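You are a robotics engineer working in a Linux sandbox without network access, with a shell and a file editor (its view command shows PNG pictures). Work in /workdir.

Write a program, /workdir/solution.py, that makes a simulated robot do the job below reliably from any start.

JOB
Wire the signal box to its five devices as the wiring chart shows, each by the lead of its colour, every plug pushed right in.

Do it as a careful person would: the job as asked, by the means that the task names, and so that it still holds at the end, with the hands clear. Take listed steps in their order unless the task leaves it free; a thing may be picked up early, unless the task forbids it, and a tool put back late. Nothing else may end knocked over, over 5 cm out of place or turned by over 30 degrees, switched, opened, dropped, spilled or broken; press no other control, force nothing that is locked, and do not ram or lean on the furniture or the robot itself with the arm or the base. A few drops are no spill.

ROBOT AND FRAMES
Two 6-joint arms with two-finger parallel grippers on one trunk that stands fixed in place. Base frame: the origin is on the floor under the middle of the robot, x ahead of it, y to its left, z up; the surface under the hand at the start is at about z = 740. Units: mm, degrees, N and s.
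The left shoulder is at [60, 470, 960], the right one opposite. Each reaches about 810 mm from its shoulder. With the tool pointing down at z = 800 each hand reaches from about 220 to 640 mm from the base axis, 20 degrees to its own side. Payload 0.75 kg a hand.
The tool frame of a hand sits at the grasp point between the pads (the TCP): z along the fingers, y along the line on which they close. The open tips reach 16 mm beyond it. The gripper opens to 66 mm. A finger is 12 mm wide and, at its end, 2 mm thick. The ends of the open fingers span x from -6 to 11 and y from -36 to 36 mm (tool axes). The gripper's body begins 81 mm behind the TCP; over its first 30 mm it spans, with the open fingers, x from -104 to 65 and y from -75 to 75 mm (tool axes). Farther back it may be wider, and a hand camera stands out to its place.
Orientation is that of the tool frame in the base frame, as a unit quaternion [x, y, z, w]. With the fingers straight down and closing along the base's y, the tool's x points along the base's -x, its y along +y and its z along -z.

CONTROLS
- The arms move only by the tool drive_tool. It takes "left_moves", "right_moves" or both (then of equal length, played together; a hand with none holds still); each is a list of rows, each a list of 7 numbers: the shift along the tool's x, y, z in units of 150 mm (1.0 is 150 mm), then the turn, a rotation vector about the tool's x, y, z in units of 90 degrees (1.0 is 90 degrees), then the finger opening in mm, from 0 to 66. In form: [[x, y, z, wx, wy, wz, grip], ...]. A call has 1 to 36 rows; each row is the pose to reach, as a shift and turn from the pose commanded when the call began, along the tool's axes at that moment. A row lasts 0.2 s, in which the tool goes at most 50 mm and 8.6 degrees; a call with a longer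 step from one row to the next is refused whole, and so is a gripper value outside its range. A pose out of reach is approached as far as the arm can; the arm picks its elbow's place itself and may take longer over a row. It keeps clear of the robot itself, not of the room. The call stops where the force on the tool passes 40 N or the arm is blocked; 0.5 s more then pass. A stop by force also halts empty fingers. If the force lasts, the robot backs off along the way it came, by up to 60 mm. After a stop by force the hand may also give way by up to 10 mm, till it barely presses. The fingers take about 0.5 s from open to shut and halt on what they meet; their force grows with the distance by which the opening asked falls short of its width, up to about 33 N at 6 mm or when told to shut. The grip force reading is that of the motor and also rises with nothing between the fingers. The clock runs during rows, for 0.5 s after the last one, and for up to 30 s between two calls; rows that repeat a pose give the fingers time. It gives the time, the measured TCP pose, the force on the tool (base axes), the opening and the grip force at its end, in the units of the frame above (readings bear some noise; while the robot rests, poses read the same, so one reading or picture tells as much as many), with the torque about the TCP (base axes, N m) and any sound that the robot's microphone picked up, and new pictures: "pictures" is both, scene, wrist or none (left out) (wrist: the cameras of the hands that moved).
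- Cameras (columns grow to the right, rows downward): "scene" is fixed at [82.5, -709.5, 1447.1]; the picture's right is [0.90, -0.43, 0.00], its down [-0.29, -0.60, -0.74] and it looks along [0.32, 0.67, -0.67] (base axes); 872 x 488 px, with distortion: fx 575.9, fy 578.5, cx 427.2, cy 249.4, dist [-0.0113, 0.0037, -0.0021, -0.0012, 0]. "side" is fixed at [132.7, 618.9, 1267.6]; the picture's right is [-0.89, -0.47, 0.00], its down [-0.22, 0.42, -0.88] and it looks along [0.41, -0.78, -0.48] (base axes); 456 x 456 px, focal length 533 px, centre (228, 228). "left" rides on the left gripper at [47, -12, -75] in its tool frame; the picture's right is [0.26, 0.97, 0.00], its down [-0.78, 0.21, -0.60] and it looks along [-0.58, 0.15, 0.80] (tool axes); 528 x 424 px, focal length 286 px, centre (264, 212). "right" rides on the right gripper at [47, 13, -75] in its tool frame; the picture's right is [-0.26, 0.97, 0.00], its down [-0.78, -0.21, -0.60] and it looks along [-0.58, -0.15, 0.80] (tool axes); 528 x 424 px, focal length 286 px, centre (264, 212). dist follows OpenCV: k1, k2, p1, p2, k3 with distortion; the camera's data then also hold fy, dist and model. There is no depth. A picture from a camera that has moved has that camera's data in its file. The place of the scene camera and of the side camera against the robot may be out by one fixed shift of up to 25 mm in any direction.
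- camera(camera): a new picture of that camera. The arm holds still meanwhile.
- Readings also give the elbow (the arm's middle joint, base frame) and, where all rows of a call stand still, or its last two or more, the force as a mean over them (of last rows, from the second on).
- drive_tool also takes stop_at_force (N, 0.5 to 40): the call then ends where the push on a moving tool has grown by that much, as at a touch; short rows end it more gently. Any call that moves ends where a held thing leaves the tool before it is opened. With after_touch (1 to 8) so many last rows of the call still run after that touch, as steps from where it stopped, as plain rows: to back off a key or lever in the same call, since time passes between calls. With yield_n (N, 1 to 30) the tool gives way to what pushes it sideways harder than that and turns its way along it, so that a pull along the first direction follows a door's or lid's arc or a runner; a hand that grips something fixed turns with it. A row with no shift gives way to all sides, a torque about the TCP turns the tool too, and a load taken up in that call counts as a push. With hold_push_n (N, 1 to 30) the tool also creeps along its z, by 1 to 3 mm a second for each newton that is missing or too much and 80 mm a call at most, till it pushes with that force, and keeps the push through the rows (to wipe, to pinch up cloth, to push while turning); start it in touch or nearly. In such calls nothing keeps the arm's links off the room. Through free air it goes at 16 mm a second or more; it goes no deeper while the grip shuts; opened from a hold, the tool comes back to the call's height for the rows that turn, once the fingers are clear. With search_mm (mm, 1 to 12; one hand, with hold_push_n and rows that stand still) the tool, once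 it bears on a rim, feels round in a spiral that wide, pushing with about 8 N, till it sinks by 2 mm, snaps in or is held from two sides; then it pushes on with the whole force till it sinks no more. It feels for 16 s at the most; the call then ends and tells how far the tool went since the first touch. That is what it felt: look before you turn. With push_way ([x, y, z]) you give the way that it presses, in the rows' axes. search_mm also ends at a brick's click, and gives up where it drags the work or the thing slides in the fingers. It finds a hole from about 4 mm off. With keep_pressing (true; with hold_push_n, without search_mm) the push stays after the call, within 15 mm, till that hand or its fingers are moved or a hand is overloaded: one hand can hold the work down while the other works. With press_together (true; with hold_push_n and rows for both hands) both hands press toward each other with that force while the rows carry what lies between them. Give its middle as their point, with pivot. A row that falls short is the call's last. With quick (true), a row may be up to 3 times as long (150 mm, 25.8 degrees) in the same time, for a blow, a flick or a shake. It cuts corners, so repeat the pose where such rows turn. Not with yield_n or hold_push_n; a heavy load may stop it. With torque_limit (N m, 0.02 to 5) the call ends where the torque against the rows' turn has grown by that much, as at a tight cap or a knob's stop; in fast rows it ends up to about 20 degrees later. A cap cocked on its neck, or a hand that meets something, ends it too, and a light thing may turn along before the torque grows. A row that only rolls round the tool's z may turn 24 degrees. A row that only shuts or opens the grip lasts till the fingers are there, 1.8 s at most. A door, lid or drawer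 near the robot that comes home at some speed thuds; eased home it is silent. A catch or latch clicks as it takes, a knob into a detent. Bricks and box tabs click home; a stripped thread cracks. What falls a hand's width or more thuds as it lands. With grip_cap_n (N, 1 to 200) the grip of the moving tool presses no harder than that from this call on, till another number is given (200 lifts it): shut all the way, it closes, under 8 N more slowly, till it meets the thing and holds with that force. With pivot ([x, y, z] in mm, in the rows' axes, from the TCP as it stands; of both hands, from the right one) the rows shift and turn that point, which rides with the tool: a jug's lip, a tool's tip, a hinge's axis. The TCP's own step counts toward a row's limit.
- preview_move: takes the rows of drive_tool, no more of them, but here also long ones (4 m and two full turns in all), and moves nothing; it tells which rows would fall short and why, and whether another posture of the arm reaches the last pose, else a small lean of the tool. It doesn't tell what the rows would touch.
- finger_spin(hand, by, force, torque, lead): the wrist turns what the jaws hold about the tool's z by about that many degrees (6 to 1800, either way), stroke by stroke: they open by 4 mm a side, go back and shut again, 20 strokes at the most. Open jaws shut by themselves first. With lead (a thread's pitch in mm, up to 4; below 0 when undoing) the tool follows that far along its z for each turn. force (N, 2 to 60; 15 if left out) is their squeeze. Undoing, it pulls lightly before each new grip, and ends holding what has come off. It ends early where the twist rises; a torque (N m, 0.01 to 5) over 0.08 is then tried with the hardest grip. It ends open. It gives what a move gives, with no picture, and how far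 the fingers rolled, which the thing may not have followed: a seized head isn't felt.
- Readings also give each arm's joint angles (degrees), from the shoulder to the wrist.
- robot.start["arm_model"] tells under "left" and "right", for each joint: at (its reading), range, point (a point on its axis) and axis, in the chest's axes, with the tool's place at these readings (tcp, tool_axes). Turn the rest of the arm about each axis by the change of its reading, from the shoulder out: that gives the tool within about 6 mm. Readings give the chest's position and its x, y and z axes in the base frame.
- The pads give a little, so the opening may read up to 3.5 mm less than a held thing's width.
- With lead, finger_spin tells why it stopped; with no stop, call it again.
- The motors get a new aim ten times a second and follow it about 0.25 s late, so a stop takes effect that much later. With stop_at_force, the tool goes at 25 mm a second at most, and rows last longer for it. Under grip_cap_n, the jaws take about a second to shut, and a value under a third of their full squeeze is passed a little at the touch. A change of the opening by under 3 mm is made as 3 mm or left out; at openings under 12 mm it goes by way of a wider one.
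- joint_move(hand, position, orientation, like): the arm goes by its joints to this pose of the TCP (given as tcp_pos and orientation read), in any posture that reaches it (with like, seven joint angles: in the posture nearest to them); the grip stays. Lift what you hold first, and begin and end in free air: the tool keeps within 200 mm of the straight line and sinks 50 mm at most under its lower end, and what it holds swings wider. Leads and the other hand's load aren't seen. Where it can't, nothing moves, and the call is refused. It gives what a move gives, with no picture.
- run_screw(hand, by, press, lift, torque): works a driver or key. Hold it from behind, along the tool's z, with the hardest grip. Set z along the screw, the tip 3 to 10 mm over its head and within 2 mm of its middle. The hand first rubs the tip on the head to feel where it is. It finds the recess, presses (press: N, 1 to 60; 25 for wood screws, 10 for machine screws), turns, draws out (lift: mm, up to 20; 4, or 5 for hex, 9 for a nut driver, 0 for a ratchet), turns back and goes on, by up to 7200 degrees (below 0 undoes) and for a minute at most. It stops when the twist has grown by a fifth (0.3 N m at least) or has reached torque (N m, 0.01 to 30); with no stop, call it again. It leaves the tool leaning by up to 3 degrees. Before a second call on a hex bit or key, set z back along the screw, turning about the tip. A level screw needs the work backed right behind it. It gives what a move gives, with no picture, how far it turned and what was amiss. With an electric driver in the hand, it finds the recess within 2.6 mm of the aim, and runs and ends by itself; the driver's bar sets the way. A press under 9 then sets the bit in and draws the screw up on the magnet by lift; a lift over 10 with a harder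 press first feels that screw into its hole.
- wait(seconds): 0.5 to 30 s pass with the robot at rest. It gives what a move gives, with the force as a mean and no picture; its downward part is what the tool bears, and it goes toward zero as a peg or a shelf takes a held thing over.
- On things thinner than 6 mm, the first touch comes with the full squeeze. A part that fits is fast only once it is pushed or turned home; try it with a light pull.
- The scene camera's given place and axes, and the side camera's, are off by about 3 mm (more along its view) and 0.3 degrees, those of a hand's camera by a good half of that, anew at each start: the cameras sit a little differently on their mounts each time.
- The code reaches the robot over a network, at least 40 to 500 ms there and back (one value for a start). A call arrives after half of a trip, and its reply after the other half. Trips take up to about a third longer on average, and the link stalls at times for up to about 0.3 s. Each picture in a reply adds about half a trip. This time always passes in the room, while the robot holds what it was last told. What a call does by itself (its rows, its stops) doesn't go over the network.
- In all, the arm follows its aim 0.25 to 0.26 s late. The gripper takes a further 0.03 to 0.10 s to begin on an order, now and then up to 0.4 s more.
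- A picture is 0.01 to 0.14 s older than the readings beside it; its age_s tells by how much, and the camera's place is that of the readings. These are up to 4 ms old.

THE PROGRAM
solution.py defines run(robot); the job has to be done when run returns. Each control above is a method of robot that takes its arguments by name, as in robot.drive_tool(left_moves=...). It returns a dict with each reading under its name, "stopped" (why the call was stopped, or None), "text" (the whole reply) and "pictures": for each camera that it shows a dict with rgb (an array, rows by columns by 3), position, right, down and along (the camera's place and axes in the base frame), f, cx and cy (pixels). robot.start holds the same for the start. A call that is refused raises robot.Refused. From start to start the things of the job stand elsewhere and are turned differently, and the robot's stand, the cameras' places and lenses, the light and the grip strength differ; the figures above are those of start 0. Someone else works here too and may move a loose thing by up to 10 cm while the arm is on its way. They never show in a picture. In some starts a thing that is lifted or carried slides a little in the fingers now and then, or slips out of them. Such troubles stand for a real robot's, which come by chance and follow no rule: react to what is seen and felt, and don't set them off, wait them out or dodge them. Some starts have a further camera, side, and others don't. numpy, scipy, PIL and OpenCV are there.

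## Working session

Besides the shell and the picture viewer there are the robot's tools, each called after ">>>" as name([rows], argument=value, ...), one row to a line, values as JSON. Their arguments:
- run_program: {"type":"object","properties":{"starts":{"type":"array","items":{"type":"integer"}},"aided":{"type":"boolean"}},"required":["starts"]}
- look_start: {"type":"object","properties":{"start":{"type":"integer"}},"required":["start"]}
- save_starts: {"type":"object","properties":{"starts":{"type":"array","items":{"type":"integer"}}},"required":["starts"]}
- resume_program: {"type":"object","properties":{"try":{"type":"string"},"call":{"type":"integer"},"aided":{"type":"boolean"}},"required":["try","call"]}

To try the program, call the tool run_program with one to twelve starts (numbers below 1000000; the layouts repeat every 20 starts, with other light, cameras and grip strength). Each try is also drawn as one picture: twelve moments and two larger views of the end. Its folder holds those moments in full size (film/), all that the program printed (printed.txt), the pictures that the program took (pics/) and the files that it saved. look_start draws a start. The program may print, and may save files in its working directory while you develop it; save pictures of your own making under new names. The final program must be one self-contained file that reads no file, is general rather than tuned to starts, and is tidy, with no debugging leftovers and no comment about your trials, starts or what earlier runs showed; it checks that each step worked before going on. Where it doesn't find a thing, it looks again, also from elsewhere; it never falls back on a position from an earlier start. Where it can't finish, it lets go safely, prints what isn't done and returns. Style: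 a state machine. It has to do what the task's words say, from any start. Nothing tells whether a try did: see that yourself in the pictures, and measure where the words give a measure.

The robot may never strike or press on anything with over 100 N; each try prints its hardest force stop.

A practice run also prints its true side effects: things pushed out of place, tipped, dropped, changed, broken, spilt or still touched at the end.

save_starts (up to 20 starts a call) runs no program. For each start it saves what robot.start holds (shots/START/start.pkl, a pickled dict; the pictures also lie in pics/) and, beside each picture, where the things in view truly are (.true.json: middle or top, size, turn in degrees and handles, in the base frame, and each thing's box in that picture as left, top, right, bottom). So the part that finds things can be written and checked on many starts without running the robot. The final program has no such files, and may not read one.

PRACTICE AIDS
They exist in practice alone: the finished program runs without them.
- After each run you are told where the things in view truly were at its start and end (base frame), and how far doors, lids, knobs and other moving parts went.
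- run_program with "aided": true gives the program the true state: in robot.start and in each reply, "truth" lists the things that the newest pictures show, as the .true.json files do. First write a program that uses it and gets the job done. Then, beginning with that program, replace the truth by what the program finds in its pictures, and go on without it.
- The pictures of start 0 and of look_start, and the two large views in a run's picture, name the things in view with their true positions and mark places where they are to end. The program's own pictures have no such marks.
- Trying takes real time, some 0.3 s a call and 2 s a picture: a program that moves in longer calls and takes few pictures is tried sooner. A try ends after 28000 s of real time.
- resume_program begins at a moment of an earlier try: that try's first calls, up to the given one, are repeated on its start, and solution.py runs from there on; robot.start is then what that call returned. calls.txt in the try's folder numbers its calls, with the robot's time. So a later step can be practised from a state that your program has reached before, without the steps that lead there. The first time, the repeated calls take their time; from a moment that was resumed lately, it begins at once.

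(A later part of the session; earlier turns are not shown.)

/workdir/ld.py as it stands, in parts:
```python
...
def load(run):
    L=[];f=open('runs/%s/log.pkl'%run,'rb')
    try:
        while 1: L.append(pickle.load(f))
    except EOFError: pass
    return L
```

```bash
cd /workdir; sed -n 420,575p src/f_job.py; cat src/e_arm.py
```

```text
        self.arm.grip(NARROW)
        p, R = self.arm.pose()
        above = p + R[:, 2] * (TABLE + 130 - p[2]) / R[2, 2]
        self.arm.move((p + above) / 2, R, step=20.)
        self.study(self.look(above, R))
        return self.choose

    def carry(self):
        """Brings the plug before its socket, over the leads already plugged."""
        self.count[self.socket] += 1
        self.count['aims'] = self.count[self.socket, 'pushes'] = 0
        self.latched.discard(self.socket)
        self.steer(self.row.socket(self.socket) + (-40, 0, 35), step=25.)
        self.check_hold()
        return self.aim

    def aim(self):
        """Measures the plug in the fingers, against two backgrounds, and the socket."""
        self.count['aims'] += 1
        socket = self.row.socket(self.socket)
        if self.count['aims'] > 1:
            self.steer(socket - 26 * X, step=10.)
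        aside = 12 * (-1) ** (self.count['aims'] + 1) * np.sign(self.arm.chain.points[1, 1] - socket[1])
        other = self.steer(socket + (-36, aside, 32), step=15., picture=True)
        view = self.steer(socket - 26 * X, step=15., picture=True)
        self.check_hold()
        self.row.measure(view)
        self.row.adjust((1, .5))
        self.hole = self.row.socket_seen(self.socket, view)
        view.keep_common(other)
        expected = self.held.carried(view.hand, view.hand_axes)
        patch = Patch(view, expected, covered=0)
        plug = patch.fit(expected, (3, 2, 1, 0, 2, 4))
        if self.count['aims'] > 1 or np.linalg.norm(plug.middle - expected.middle) > 3:
            plug = patch.fit(plug, (6, 2, 4, 0, 6, 4))
        square = view.hand_axes @ hand_axes(0, self.tilt).T
        plug = Plug(plug.colour, plug.along(BODY_MIDDLE) - BODY_MIDDLE * square[:, 0], square)
        patch = Patch(view, plug, covered=0)
        plug = patch.fit_held(plug, (-25, 25, 45) if self.arm.width > PLUG_WIDTH else (0,))
        off_hold = (view.hand + view.hand_axes[:, 2] * (FINGER_REACH - PLUG_HALF) - plug.along(BODY)) @ plug.axes - 2 * Z
        if patch.shares(plug)[0] < .75 or np.abs(off_hold).max() > 9 or self.count['aims'] > 2:
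            return self.put_aside
        self.held = plug.within(view.hand, view.hand_axes)
        askew = np.linalg.norm(turn_vector(plug.axes.T @ square)) > 7
        p, R = self.steering(self.hole + PIN_LENGTH * X)
        return self.put_aside if askew and not (self.arm.reaches(p, R) and self.clear_of_row(p, R)) else self.feel

    def feel(self):
        """Tries the pin at the socket; each time it meets the face, the likeliest place left comes next."""
        chance = np.exp(-((PROBES / (1, 1.3, 1.8)) ** 2).sum(1) / 2 / self.count['aims'])
        slant = X + .25 * Y * np.sign(self.arm.chain.points[1, 1] - self.hole[1])    # keeps the waist turning one way
        for _ in range(7 * self.count['aims']):
            offset = PROBES[chance.argmax()]
            for depth in (-15, -9, -4, 3):
                self.steer(self.hole + offset + depth * slant, step=6.)
            self.check_hold()
            for force in (6, 11, 12, 13, 14):
                depth = self.tip()[0]
                self.steer(self.hole + offset + (depth + 1) * X, force)
                if self.tip()[0] > 4.4:
                    return self.push
                if force > 6 and self.tip()[0] < depth + .35:
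                    break
            for place, weight in ((self.tip(), .95), (offset, .4)):
                chance *= 1 - weight * np.exp(-(np.linalg.norm((PROBES - place)[:, 1:], axis=1) / 1.3) ** 3)
        return self.aim

    def push(self):
        """Pushes the plug along its axis, harder by steps, until it snaps in, and then firmly home."""
        line = self.tip() * (Y + Z)
        try:
            for force in (12, 16, 20, 23, 26, 29):
                if not self.arm.snapped:
                    self.steer(self.hole + line + (self.tip()[0] + 1) * X, force)
            if self.arm.snapped:
                self.steer(self.hole + line + (self.tip()[0] + .5) * X, 19)
        except Trouble:
            pass
        pushes = self.count[self.socket, 'pushes']
        if not self.arm.snapped and pushes > 2:
            return self.put_aside
        return self.release if self.arm.snapped or self.inserted() or pushes or self.count['aims'] > 1 else self.aim

    def release(self):
        """Lets go of the plug and looks whether it is right in; one that has not snapped is pushed twice more anyway."""
        if self.arm.snapped:
            self.latched.add(self.socket)
        self.arm.relax()
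        self.arm.grip(NARROW)
        self.arm.back_off(45)
        pushes = self.count[self.socket, 'pushes']
        limit = -np.inf if self.socket not in self.latched and pushes < 2 else 1 if pushes else .2
        return self.judge(self.socket, limit) or self.choose

    def regrasp(self):
        """Takes a new hold on a plug that stands out of its socket."""
        self.where, self.hole = BODY, self.row.socket(self.socket)
        if not self.close_on(self.plug):
            return self.release
        self.arm.snapped = (self.socket in self.latched and self.count[self.socket, 'pushes'] == 1
                            and self.tip()[0] > PIN_LENGTH - 2)
        return self.push

    def put_aside(self):
        """Takes the plug away from the row to lay it down."""
        p, R = self.arm.pose()
        self.arm.move(p - X * max(0, p[0] - self.row.face + 70), R, step=10.)
        self.arm.move(np.r_[self.arm.pose()[0][:2], max(p[2], TABLE + 85)], R)
        for self.spot in self.bench.spots(self.held.carried(*self.arm.pose()), self.row.face):
            if self.can_work(self.arm, *self.laying(self.spot)):
                return self.lay_down
        return self.let_go

    def recover(self):
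        """Frees the hand after a step that went wrong."""
        self.doubt_seated()
        self.arm.relax()
        if not self.wanted:
            self.arm.back_off(40)
            return self.survey
        if not (self.holding() and self.held):
            return self.let_go
        return self.release if self.inserted() else self.put_aside if self.once('aside', self.socket) else self.let_go

    def inspect(self):
        """Looks once more at every plug, since later leads may have pulled at it."""
        if not self.again('inspect', 40):
            return None
        side = np.sign(self.arm.chain.points[1, 1])
        for socket in sorted(self.seated, key=lambda s: (self.seated[s] > -np.inf, -side * self.row.socket(s)[1])):
            state = self.judge(socket, self.seated[socket] + (.55 if self.once('check', socket) else 1))
            if socket not in self.seated:
                return state or self.choose
        return None

    def finish(self):
        """Clears the hands and tells what is not done."""
        try:
            self.arm.grip(max(self.arm.opening, NARROW))
            self.arm.back_off(30)
            self.arm.move(*outlook_pose(RESTS[self.arm.side]))
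        except (Trouble, self.robot.Refused) as trouble:
            print('The hand could not go back to its rest: %s' % trouble)
        if not self.wanted:
            print('Not done: nothing is wired, as the box, the devices or the chart could not be made out.')
        for socket in self.open_sockets():
            print('Not done: the %s lead is not plugged into %s.' % (self.wanted[socket], socket))


def run(robot):
    Job(robot).run()
# ------------------------------------------------------------------ the arms

class Trouble(Exception):
    """A step did not work."""


class Arm:
    """One arm, moved by its true pose. Its joints are springs with friction, so the order has to lead them."""
    STIFFNESS = np.array([3, 4.6, 5, 1.2, 2.6, .3])     # N m for each degree of lead
    SLACK = np.array([.15, 1.2, .45, 0, 0, 0])          # the lead that friction takes up
    STRETCH = 600.0                                     # from shoulder to wrist, the elbow still a little bent
    SHORTFALL = re.compile(r'\(row (\d+):.*?short by ([\d.]+) mm and ([\d.]+) degrees')

    def __init__(self, robot, side):
        self.robot, self.side, self.chain = robot, side, Chain(robot.start, side)
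        self.errors = np.zeros(15)
        self.joint_error, self.mount_error, self.aim_error, self.stand_error = np.split(self.errors, [6, 9, 12])
        self.sag, self.way = np.array([0, -.5, 0, 0, 0, 0]), np.zeros(6)
        self.opening, self.snapped, self.fell_short = WIDE, False, False
        self.read(robot.start)
        self.order = self.chain.forward(self.q)[:2]

    def read(self, reply):
        side = self.side
        angles = np.array(reply[side + '_joint angles'])[Chain.JOINTS]
        q = self.chain.inverse(np.array(reply[side + '_tcp_pos']), from_quaternion(reply[side + '_orientation']), angles)
        self.q = angles if q is None or np.abs(q - angles).max() > 3 else q
        self.width = reply[side + '_gripper_width']
        self.snapped |= any(line.startswith('heard') and 'snap' in line for line in reply.get('text', '').split('\n'))

    def pose(self):
        p, R = self.chain.forward(self.q + self.joint_error)[:2]
        return p + self.stand_error, R

    def joints_for(self, p, R, near):
        q = self.chain.inverse(p - self.stand_error, R, near + self.joint_error)
        return None if q is None else q - self.joint_error

    def wrist(self, p, R):
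        """The wrist's place for a pose, counted from the shoulder."""
        return p - self.stand_error - 200 * R[:, 2] - self.chain.points[1]

    def reaches(self, p, R):
        """Whether it has this pose with elbow and wrist well bent."""
        wrist = self.wrist(p, R)
        if np.linalg.norm(wrist) > self.STRETCH:
            return False
        waist, heading = np.degrees([np.arctan2(wrist[1], wrist[0]), np.arctan2(-R[0, 1], R[1, 1])]) * self.chain.axes[0, 2]
        q = self.joints_for(p, R, np.array([waist, 30, 90, 0, 50, waist - heading]))
        return bool(q is not None and q[2] > 33 and q[4] > 10 and abs(q[3]) < 80
                    and (q > self.chain.range[:, 0] + 4).all() and (q < self.chain.range[:, 1] - 4).all())

    def drive(self, poses, picture=False):
        """Plays orders, given as poses are read; returns a view if a picture is asked for."""
        p0, R0 = self.order
        rows = [np.r_[R0.T @ (p - p0) / 150, turn_vector(R0.T @ R) / 90, self.opening].tolist() for p, R in poses]
        reply = self.robot.drive_tool(pictures='wrist' if picture else 'none', **{self.side + '_moves': rows})
        self.read(reply)
        shortfall = self.SHORTFALL.search(reply['text'])
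        self.order, self.fell_short = poses[-1], bool(shortfall)
        if shortfall:       # the order then stays as far into that row as the arm could follow
            row, missing = int(shortfall[1]), np.array(shortfall.groups()[1:], float)
            ends = ([(p0, R0)] + poses)[row - 1:row + 1]
            size = apart(*ends)
            self.order = between(*ends, max(0, 1 - missing @ size / max(size @ size, 1e-6)))
        if reply['stopped']:
            self.order = self.chain.forward(self.q)[:2]
            raise Trouble('the %s arm was %s' % (self.side, reply['stopped']))
        return View(self, reply['pictures'][self.side]) if picture else None

    def grip(self, opening):
        """Sets the fingers and waits until they rest."""
        self.opening, start = opening, self.width
        for _ in range(4):
            before = self.width
            self.drive([self.order] * 2)
            if abs(self.width - opening) < 2 or abs(self.width - before) < .4 < abs(self.width - start):
                break

    def move(self, p, R, press=None, step=35., picture=False):
        """Goes straight to a true pose, or as near as it reaches; press is a force to exert there, and its point."""
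        before, (p0, R0), wrist = self.q, self.pose(), self.wrist(p, R)
        p = p - wrist * max(0, 1 - self.STRETCH / np.linalg.norm(wrist))
        goal = self.joints_for(p, R, before)
        if goal is None:
            raise Trouble('a place is out of reach')
        at, _, points, axes = self.chain.forward(goal)
        J = np.radians(np.cross(axes, at - points)).T
        ending = np.linalg.lstsq(np.r_[J, axes.T], np.r_[p - p0, turn_vector(R @ R0.T)], rcond=1e-3)[0]
        self.way = np.where(np.abs(ending) > .04, np.sign(ending), self.way)
        lead = self.sag + self.SLACK * self.way
        if press:
            force, point = press
            lead = lead + np.cross(axes, at + point - p - points) @ force / 1000 / self.STIFFNESS
        view = self.glide(before + lead, goal + lead, step, picture)
        if not press and not self.fell_short:
            went = ((self.q - before) * self.way > .1)[:3]
            self.sag[:3] += .7 * went * np.clip(np.linalg.solve(J[:, :3], p - self.pose()[0]), -.8, .8)
        return view

    def glide(self, first, last, step, picture):
        """Orders a straight line between the poses of two sets of joint angles."""
        poses, start = [], self.order
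        for end, stride in ((self.chain.forward(first)[:2], 45.), (self.chain.forward(last)[:2], step)):
            distance, angle = apart(start, end)
            n = int(max(min(distance / stride, 28), angle / 8)) + 1
            poses += [between(start, end, share) for share in np.arange(1, n + 1) / n]
            start = end
        return self.drive(poses + poses[-1:] * (1 + picture), picture)

    def relax(self):
        """Stops pressing and leaves every joint in the middle of its slack."""
        self.way = np.zeros(6)
        self.glide(self.q + self.sag, self.q + self.sag, 45., False)

    def back_off(self, distance):
        """Draws the fingers back along their own direction."""
        p, R = self.pose()
        self.move(p - distance * R[:, 2], R, step=20.)
```

```bash
cd /workdir; cat src/a_head.py; cat ed.py odd.py sheet.py; ls runs | tail -30
```

```text
"""Wires the signal box to its five devices as the wiring chart shows.

The hand cameras find the box, the devices, the chart and the plugs. The lettering and sockets of
the bolted row also serve to calibrate both arms, whose readings are degrees off. Units: mm, degrees, N.
"""
import re
from collections import Counter
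from functools import lru_cache

import cv2
import numpy as np
from scipy.optimize import linear_sum_assignment, minimize

X, Y, Z = np.eye(3)
TABLE = 740.0
HUES = {'red': 358, 'orange': 29, 'yellow': 48, 'green': 148, 'blue': 222}
DEVICES = ('DOOR', 'CHUCK', 'AIR', 'LAMP', 'STOP')
PORTS = ('1', '2', '3', '4', '5')
WIDE, NARROW, SHUT = 66.0, 26.0, 0.0     # finger openings


# ------------------------------------------------------------------ geometry

def turn(vector):
    """Rotation matrix of a rotation vector."""
    return cv2.Rodrigues(np.radians(np.asarray(vector, float)))[0]


def turn_vector(matrix):
    return np.degrees(cv2.Rodrigues(matrix)[0].ravel())


def from_quaternion(quaternion):
    v, w = np.array(quaternion[:3], float), quaternion[3]
    size = max(np.linalg.norm(v), 1e-9)
    return turn(v / size * 2 * np.degrees(np.arctan2(size, w)))


def nearest_rotation(matrix):
    u, _, vt = np.linalg.svd(matrix)
    return u @ vt


def wrap(angle):
    return (angle + 180) % 360 - 180


def apart(first, last):
    """The distance and the angle between two poses."""
    return np.linalg.norm([last[0] - first[0], turn_vector(last[1] @ first[1].T)], axis=1)


def between(first, last, share):
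    """The pose at a share of the straight way from one pose to another."""
    (p0, R0), (p1, R1) = first, last
    return p0 + share * (p1 - p0), turn(share * turn_vector(R1 @ R0.T)) @ R0


def hand_axes(heading, tilt):
    """Tool axes with the fingers down, their tips swung forward along the heading by the tilt."""
    return turn(Z * heading) @ turn(Y * (180 - tilt))


class Chain:
    """Kinematics of one arm."""
    JOINTS = [0, 1, 3, 4, 5, 6]

    def __init__(self, start, side):
        model, chest = start['arm_model'][side], np.array(start['chest position'])
        axes = np.array(model['axis'])[self.JOINTS]
        self.axes = axes / np.linalg.norm(axes, axis=1, keepdims=True)
        self.points = np.array(model['point'])[self.JOINTS] + chest
        self.at = np.array(model['at'])[self.JOINTS]
        self.range = np.array(model['range'])[self.JOINTS]
        self.tcp = np.array(model['tcp']) + chest
        self.tool = nearest_rotation(np.array(model['tool_axes']).T)

    def forward(self, q):
        """The tool's place and axes, and each joint's point and axis."""
        R, t, points, axes = np.eye(3), np.zeros(3), np.empty((6, 3)), np.empty((6, 3))
        for i in range(6):
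            points[i], axes[i] = R @ self.points[i] + t, R @ self.axes[i]
            R = R @ turn(self.axes[i] * (q[i] - self.at[i]))
            t = points[i] - R @ self.points[i]
        return R @ self.tcp + t, R @ self.tool, points, axes

    def inverse(self, p, R, q):
        """The joint angles near q that give this pose, or None."""
        q = np.array(q, float)
        for _ in range(60):
            at, axes_now, points, axes = self.forward(q)
            error = np.r_[p - at, 3 * turn_vector(R @ axes_now.T)]
            if np.abs(error).max() < .01:
                return q
            J = np.r_[np.radians(np.cross(axes, at - points)).T, 3 * axes.T]
            step = np.linalg.solve(J.T @ J + 1e-3 * np.eye(6), J.T @ error)
            q += step * min(1, 12 / np.abs(step).max())
        return None


# ------------------------------------------------------------------ pictures

class View:
    """One picture of a hand camera, placed by the arm's calibration."""

    def __init__(self, arm, picture):
        self.arm, self.q, rgb = arm, arm.q.copy(), picture['rgb'].astype(np.float32)
        self.gray, self.value = cv2.cvtColor(rgb, cv2.COLOR_RGB2GRAY), rgb.max(2)
        self.f, self.centre = picture['f'], np.array([picture['cx'], picture['cy']]) - .5
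        p, R = arm.chain.forward(self.q)[:2]
        self.mount_axes = R.T @ nearest_rotation(np.array([picture[k] for k in ('right', 'down', 'along')]).T)
        self.mount = R.T @ (np.array(picture['position']) - p)
        self.sightings = []
        self.place()
        self.split_colours(rgb)

    def place(self):
        arm = self.arm
        p, self.hand_axes, points, self.joint_axes = arm.chain.forward(self.q + arm.joint_error)
        self.hand, self.joint_points = p + arm.stand_error, points + arm.stand_error
        self.t = self.hand + self.hand_axes @ (self.mount + arm.mount_error)
        self.R = self.hand_axes @ self.mount_axes @ turn(arm.aim_error)

    def project(self, points):
        d = (np.asarray(points) - self.t) @ self.R
        return self.f * d[..., :2] / np.maximum(d[..., 2:], 1) + self.centre

    def sees(self, point, margin=8):
        u, v = self.project(point)
        h, w = self.gray.shape
        return (point - self.t) @ self.R[:, 2] > 20 and margin < u < w - margin and margin < v < h - margin

    def flatten(self, image, middle, right, down, width, height):
        """The image as it lies on a plane; right and down are the steps of one pixel there."""
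        corner = middle - right * (width - 1) / 2 - down * (height - 1) / 2
        K = np.array([[self.f, 0, self.centre[0]], [0, self.f, self.centre[1]], [0, 0, 1]])
        H = K @ self.R.T @ np.c_[right, down, corner - self.t]
        flat = cv2.warpPerspective(image, H, (width, height), flags=cv2.INTER_LINEAR | cv2.WARP_INVERSE_MAP)
        flat[H[2, 0] * np.arange(width) + H[2, 1] * np.arange(height)[:, None] + H[2, 2] < 10] = 0
        return flat

    def split_colours(self, rgb):
        """Sets how far each pixel is of each lead's colour, and how far it is dark like the fingers."""
        low = rgb[:rgb.shape[0] // 3].reshape(-1, 3)[::7]
        plain = low[(low.min(1) > .5 * low.max(1)) & (low.max(1) > .6 * np.percentile(low.max(1), 85))]
        table = np.median(plain if len(plain) > 50 else low, axis=0)
        hue, saturation, value = cv2.split(cv2.cvtColor(rgb / np.maximum(table, 1), cv2.COLOR_RGB2HSV))
        hue -= 7 * np.clip((rgb[..., 0] - 240) / 12, 0, 1)     # where red is overexposed, orange looks yellow
        strong = np.clip((saturation - .22) / .26, 0, 1) * np.clip((saturation * value - .05) / .06, 0, 1)
        off = np.array([np.abs(wrap(hue - h)) for h in HUES.values()])
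        nearest = np.where(off.min(0) < 35, off.argmin(0), -1)
        self.tint = {name: strong * (nearest == i) for i, name in enumerate(HUES)}
        self.coloured, self.chroma = sum(self.tint.values()), saturation * value
        self.dark = np.clip((.42 - value) / .12, 0, 1) * (1 - self.coloured)

    def keep_common(self, other):
        """Keeps only colour that another view has at the same pixels: that of a thing in the fingers."""
        self.tint = {name: np.minimum(tint, other.tint[name]) for name, tint in self.tint.items()}

    def shed(self):
        """Frees the picture's memory; the pose and the sightings stay."""
        self.gray = self.value = self.tint = self.coloured = self.chroma = self.dark = None


def edit(p,*prs):
    s=open(p).read()
    for a,b in prs:
        assert s.count(a)==1,a
        s=s.replace(a,b)
    open(p,'w').write(s)
"""the states of a run that are not part of a plain first-time success"""
import sys,re,glob
for run in sys.argv[1:]:
  for f in sorted(glob.glob('runs/%s*/states.txt'%run)):
    print('==',f[5:-11]);S=[l for l in open(f).read().split('\n') if l]
    k=0
    while k<len(S):
        w=[l[6:].split()[0] if not l.strip().startswith(('gap','END')) else 'gap' for l in S[k:k+10]]
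        if w==['choose','approach','plan','grasp','carry','aim','feel','push','gap','release'] and '> choose' in S[k+9] and 'snap True' in S[k+7] and not 'None' in S[k+8]:
            c=int(re.search(r'(\d+)c',S[k+6]).group(1));pin=re.search(r'own \S+(.*)',S[k+1]).group(1);wd=float(S[k+3].split()[-1])
            ang=[float(x) for x in re.findall(r'\[(.*?)\]',S[k+5])[-1].split()]
            if c>20 or 'CROSS' in pin or int(re.search(r'\[ *(\d+)',pin).group(1))>7 or wd>16.8 or max(map(abs,ang))>6: print('  ok',S[k+1][:6],re.search(r'\w+->\w+',S[k+1]).group(0),pin,'w',wd,ang,'feel',c)
            k+=10;continue
        l=S[k];k+=1
        if re.search(r'choose .*> approach|carry  .*> aim|lay_down .*> let_go|let_go .*> choose|survey|learn_wiring|release .*> choose',l) or re.match(r' +gap \S+ (-|0\.)',l): continue
        print(re.sub(r' +',' ',re.sub(r' +\d+\.\ds',' ',l))[:150])
import sys,glob,cv2,numpy as np,os
run,a,b=sys.argv[1],int(sys.argv[2]),int(sys.argv[3]); n=int(sys.argv[4]) if len(sys.argv)>4 else 5
F=[f for f in sorted(glob.glob('runs/%s/pics/*.png'%run)) if a<=int(os.path.basename(f).split('_')[0])<=b]
w=1900//n;h=w*424//528;T=[]
for f in F:
    im=cv2.resize(cv2.imread(f),(w,h),interpolation=cv2.INTER_AREA);cv2.putText(im,os.path.basename(f)[:-4],(4,16),0,.55,(255,255,255),2);T.append(im)
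while len(T)%n: T.append(0*T[0])
cv2.imwrite('v/z.png',np.vstack([np.hstack(T[i:i+n]) for i in range(0,len(T),n)]));print(len(F))
024_start1002
024_start1003
024_start1004
024_start1005
024_start1006
024_start1007
024_start1008
024_start1009
025_start1000
025_start1002
026_start200
026_start201
026_start202
026_start203
026_start205
026_start208
026_start209
026_start213
026_start217
026_start219
026_start220
026_start222
027_start223
027_start242
027_start243
027_start262
027_start263
027_start282
027_start302
027_start322
```

```bash
cd /workdir; ls runs/027_start302 | head -20; tail -25 runs/027_start302/states.txt | cut -c1-170; cat log.py dev.py | head -120
```

```text
calls.txt
film
film.png
log.pkl
pics
printed.txt
solution.py
states.txt
trace.pkl
      gap LAMP -0.7
300 r release   4c  0.2s > choose  
300 r choose    0c  0.0s > inspect  
      gap STOP -1.1
      gap LAMP -0.9
      gap AIR -1.4
      gap 5 0.9
304 r inspect   4c  0.9s > regrasp  
311 r regrasp   7c  0.0s > push  w 14.9
312 r push      1c  0.0s > release  tip [ 9.9 -0.7 -0.2] F [-21.2  -1.    3. ] snap True
      gap 5 0.4
316 r release   4c  0.4s > choose  
316 r choose    0c  0.0s > inspect  
      gap STOP -0.9
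      gap LAMP -1.1
      gap AIR -1.2
      gap 5 0.4
      gap 4 -1.1
      gap 3 -1.0
      gap 2 -0.3
      gap 1 -1.8
      gap CHUCK -1.6
      gap DOOR -1.1
327 l inspect  11c  2.7s > None  
END ['1', '2', '3', '4', '5', 'AIR', 'CHUCK', 'DOOR', 'LAMP', 'STOP']
import pickle
class Log:
    def __init__(s,robot):
        s.r=robot; s.start=robot.start; s.Refused=robot.Refused; s.n=0; s.f=open('log.pkl','wb'); s._w('start',{},robot.start)
    def _w(s,name,kw,r):
        s.last=r; pickle.dump((name,kw,r),s.f); s.f.flush(); s.n+=1
    def __getattr__(s,name):
        def call(**kw):
            r=getattr(s.r,name)(**kw); s._w(name,kw,r); return r
        return call


# ---- development tracing
import time as _time, traceback as _tb, builtins as _b
np.set_printoptions(precision=1, suppress=True, linewidth=200, sign=' ')
TRACE = []
_out = open('states.txt', 'w')
def say(*a): _b.print(*a, file=_out); _out.flush()
def _force(a): return np.array(a.robot.last[a.side + '_ft_force'])
def _wrap_state(name):
    f = getattr(Job, name)
    def g(self, *a):
        n0, t0 = self.robot.n, _time.process_time()
        try:
            r = f(self, *a)
        except Exception as e:
            say('%3d %s TROUBLE %r' % (self.robot.n - 1, name, e))
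            if not isinstance(e, Trouble): print(_tb.format_exc())
            raise
        a = self.arm; x = ''; nxt = r and r.__name__
        if name == 'survey': x = '%s %s' % (self.row.face, [(p.colour[0], *np.int32(p.middle[:2]).tolist(), int(p.heading), int(p.sure)) for p in self.bench.plugs])
        if name == 'learn_wiring': x = str(self.wanted)
        if name in ('choose', 'approach') and self.plug and nxt in ('approach', 'plan', 'peer'): x = '%s->%s %s %.0f own %.2f%s%s%s pinch %s' % (self.plug.colour, self.socket, np.int32(self.plug.middle[:2]), self.plug.heading, self.plug.own, '' if self.plug.sure else ' UNSURE', ' CROSSED' * bool(self.plug.crossed), ' AHEAD' * bool(self.keep_off), np.int32(np.array(list(self.plug.pinching.values())) * 100))
        if nxt == 'search': x = self.socket
        if name == 'tug' and nxt == 'let_go': x = 'at %s w %.1f' % (self.grasps[-1][0].along(CABLE), a.width)
        if name == 'plan' and nxt == 'grasp': x = 'tilt %s where %s ' % (self.tilt, self.where) + ('spot %s %.0f' % (self.spot.middle[:2], self.spot.heading) if self.spot else 'roll %s' % self.ways.get(self.socket, [0] * 3)[2])
        if name in ('grasp', 'regrasp'): x = 'w %.1f' % a.width
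        if name == 'aim': x = 'hole %s held %s %s' % ((self.hole - self.row.socket(self.socket))[1:], self.held.middle, turn_vector(hand_axes(0, self.tilt) @ self.held.axes))
        if name in ('feel', 'push'): x = 'tip %s F %s snap %s' % (self.tip(), _force(a), a.snapped)
        say('%3d %s %-8s %2dc %4.1fs > %s  %s' % (self.robot.n - 1, a.side[0], name, self.robot.n - n0, _time.process_time() - t0, nxt, x))
        return r
    g.__name__ = name
    setattr(Job, name, g)
for _n in 'survey learn_wiring choose search peer approach plan grasp tug lay_down let_go carry aim feel push release regrasp put_aside recover inspect'.split():
    _wrap_state(_n)
_gap = Job.gap
def _g(self, s):
    r = _gap(self, s); say('      gap', s, r if r is None else round(r, 1)); return r
Job.gap = _g
_move = Arm.move
def _m(self, p, R, press=None, step=35., picture=False):
    p0 = self.pose()[0]
    r = _move(self, p, R, press, step, picture); at, Ra = self.pose()
    TRACE.append(dict(n=self.robot.n - 1, side=self.side, p0=p0, p=p, e=at - p, er=turn_vector(Ra @ R.T), F=_force(self), press=press and press[0], way=self.way.copy(), sag=self.sag.copy(), q=self.q, snap=self.snapped, w=self.width,
                      tip=JOB.tip() if JOB.held is not None and JOB.hole is not None else None, socket=JOB.socket, errors=self.errors.copy(), face=JOB.row.face, ys=dict(JOB.row.y)))
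    return r
Arm.move = _m
def run(robot):
    global JOB
    JOB = Job(Log(robot))
    try: JOB.run()
    finally:
        pickle.dump(TRACE, open('trace.pkl', 'wb')); say('END', sorted(JOB.seated)); print('END', len(JOB.seated), JOB.robot.n, 'calls')
```

```bash
cd /workdir; cat ld.py; cat pa.py | head -40; python - <<'E'
from ld import load
L=load('027_start302')
for name,kw,r in L[-6:]:
    if r.get('truth'):
        for t in r['truth']: print(t)
        break
E
```

```text
import pickle
def load(run):
    L=[];f=open('runs/%s/log.pkl'%run,'rb')
    try:
        while 1: L.append(pickle.load(f))
    except EOFError: pass
    return L
import glob,re,sys,numpy as np
from ld import load
Y={'DOOR':150,'CHUCK':60,'1':-40,'2':-80,'3':-120,'4':-160,'5':-200,'AIR':-290,'LAMP':-365,'STOP':-440}
n=0
for d in sorted(sum((glob.glob('runs/%s*/states.txt'%r) for r in sys.argv[1:]),[])):
    S=open(d).read().split('\n');L=None
    for k,l in enumerate(S):
        m=re.search(r'approach .*> plan  (\w+)->(\w+)',l)
        if m: col,s=m.groups()
        if re.search(r' aim .*> feel',l): n+=1
        if re.search(r' aim .*> put_aside',l):
            L=L or load(d[5:-11]);i=int(l.split()[0])
            P=[x for x in L[i][2].get('truth',[]) if x['name']==col+' plug']
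            P=sorted(P,key=lambda x:np.linalg.norm(np.array(x['centre'])-(497,Y[s],782)))[:1]
            print(d[5:-11],i,col,s,re.search(r'(\d+)c',l).group(0),l[l.index('held'):],[( (np.array(x['centre'])-(497,Y[s],782)).tolist(),x['yaw'],x['tilt']) for x in P])
print(n)
{'name': 'green lead', 'centre': [406.0, 10.0, 763.0], 'corners': [[328.0, 32.0, 743.0], [334.0, -15.0, 749.0], [505.0, -39.0, 784.0], [505.0, 61.0, 783.0]], 'top_z': 784.0}
{'name': 'green plug', 'centre': [533.0, 60.0, 782.0], 'size': [16.0, 16.0, 45.0], 'yaw': -91.0, 'tilt': 89, 'foot_top_z': [774.0, 791.0]}
{'name': 'green plug', 'centre': [533.0, -40.0, 783.0], 'size': [16.0, 16.0, 45.0], 'yaw': -90.0, 'tilt': 88, 'foot_top_z': [772.0, 794.0]}
{'name': 'yellow lead', 'centre': [425.0, 15.0, 762.0], 'corners': [[408.0, 88.0, 757.0], [433.0, -85.0, 765.0], [505.0, -120.0, 782.0], [505.0, 150.0, 782.0]], 'top_z': 782.0}
{'name': 'yellow plug', 'centre': [533.0, 150.0, 782.0], 'size': [16.0, 16.0, 45.0], 'yaw': -90.0, 'tilt': 90, 'foot_top_z': [774.0, 791.0]}
{'name': 'yellow plug', 'centre': [533.0, -120.0, 782.0], 'size': [16.0, 16.0, 45.0], 'yaw': -90.0, 'tilt': 89, 'foot_top_z': [774.0, 790.0]}
{'name': 'blue lead', 'centre': [470.0, -242.0, 781.0], 'corners': [[439.0, -333.0, 768.0], [471.0, -342.0, 771.0], [504.0, -83.0, 782.0], [489.0, -89.0, 782.0]], 'top_z': 796.0}
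{'name': 'blue plug', 'centre': [532.0, -81.0, 782.0], 'size': [16.0, 16.0, 45.0], 'yaw': -86.0, 'tilt': 90, 'foot_top_z': [774.0, 790.0]}
{'name': 'blue plug', 'centre': [533.0, -290.0, 782.0], 'size': [16.0, 16.0, 45.0], 'yaw': -90.0, 'tilt': 90, 'foot_top_z': [774.0, 790.0]}
{'name': 'orange lead', 'centre': [413.0, -272.0, 757.0], 'corners': [[347.0, -240.0, 746.0], [347.0, -296.0, 742.0], [505.0, -365.0, 782.0], [505.0, -200.0, 780.0]], 'top_z': 782.0}
{'name': 'orange plug', 'centre': [533.0, -200.0, 781.0], 'size': [16.0, 16.0, 45.0], 'yaw': -89.0, 'tilt': 93, 'foot_top_z': [772.0, 790.0]}
{'name': 'orange plug', 'centre': [533.0, -365.0, 782.0], 'size': [16.0, 16.0, 45.0], 'yaw': -90.0, 'tilt': 90, 'foot_top_z': [774.0, 790.0]}
{'name': 'red lead', 'centre': [444.0, -321.0, 766.0], 'corners': [[480.0, -167.0, 779.0], [413.0, -420.0, 757.0], [505.0, -440.0, 782.0], [505.0, -160.0, 782.0]], 'top_z': 782.0}
{'name': 'red plug', 'centre': [533.0, -160.0, 782.0], 'size': [16.0, 16.0, 45.0], 'yaw': -90.0, 'tilt': 91, 'foot_top_z': [774.0, 790.0]}
{'name': 'red plug', 'centre': [533.0, -440.0, 782.0], 'size': [16.0, 16.0, 45.0], 'yaw': -90.0, 'tilt': 90, 'foot_top_z': [774.0, 790.0]}
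{'name': 'wiring chart', 'centre': [762.0, -119.0, 908.0], 'size': [420.0, 190.0, 336.0], 'yaw': -92.0, 'tilt': 0, 'foot_top_z': [740.0, 1076.0]}
```

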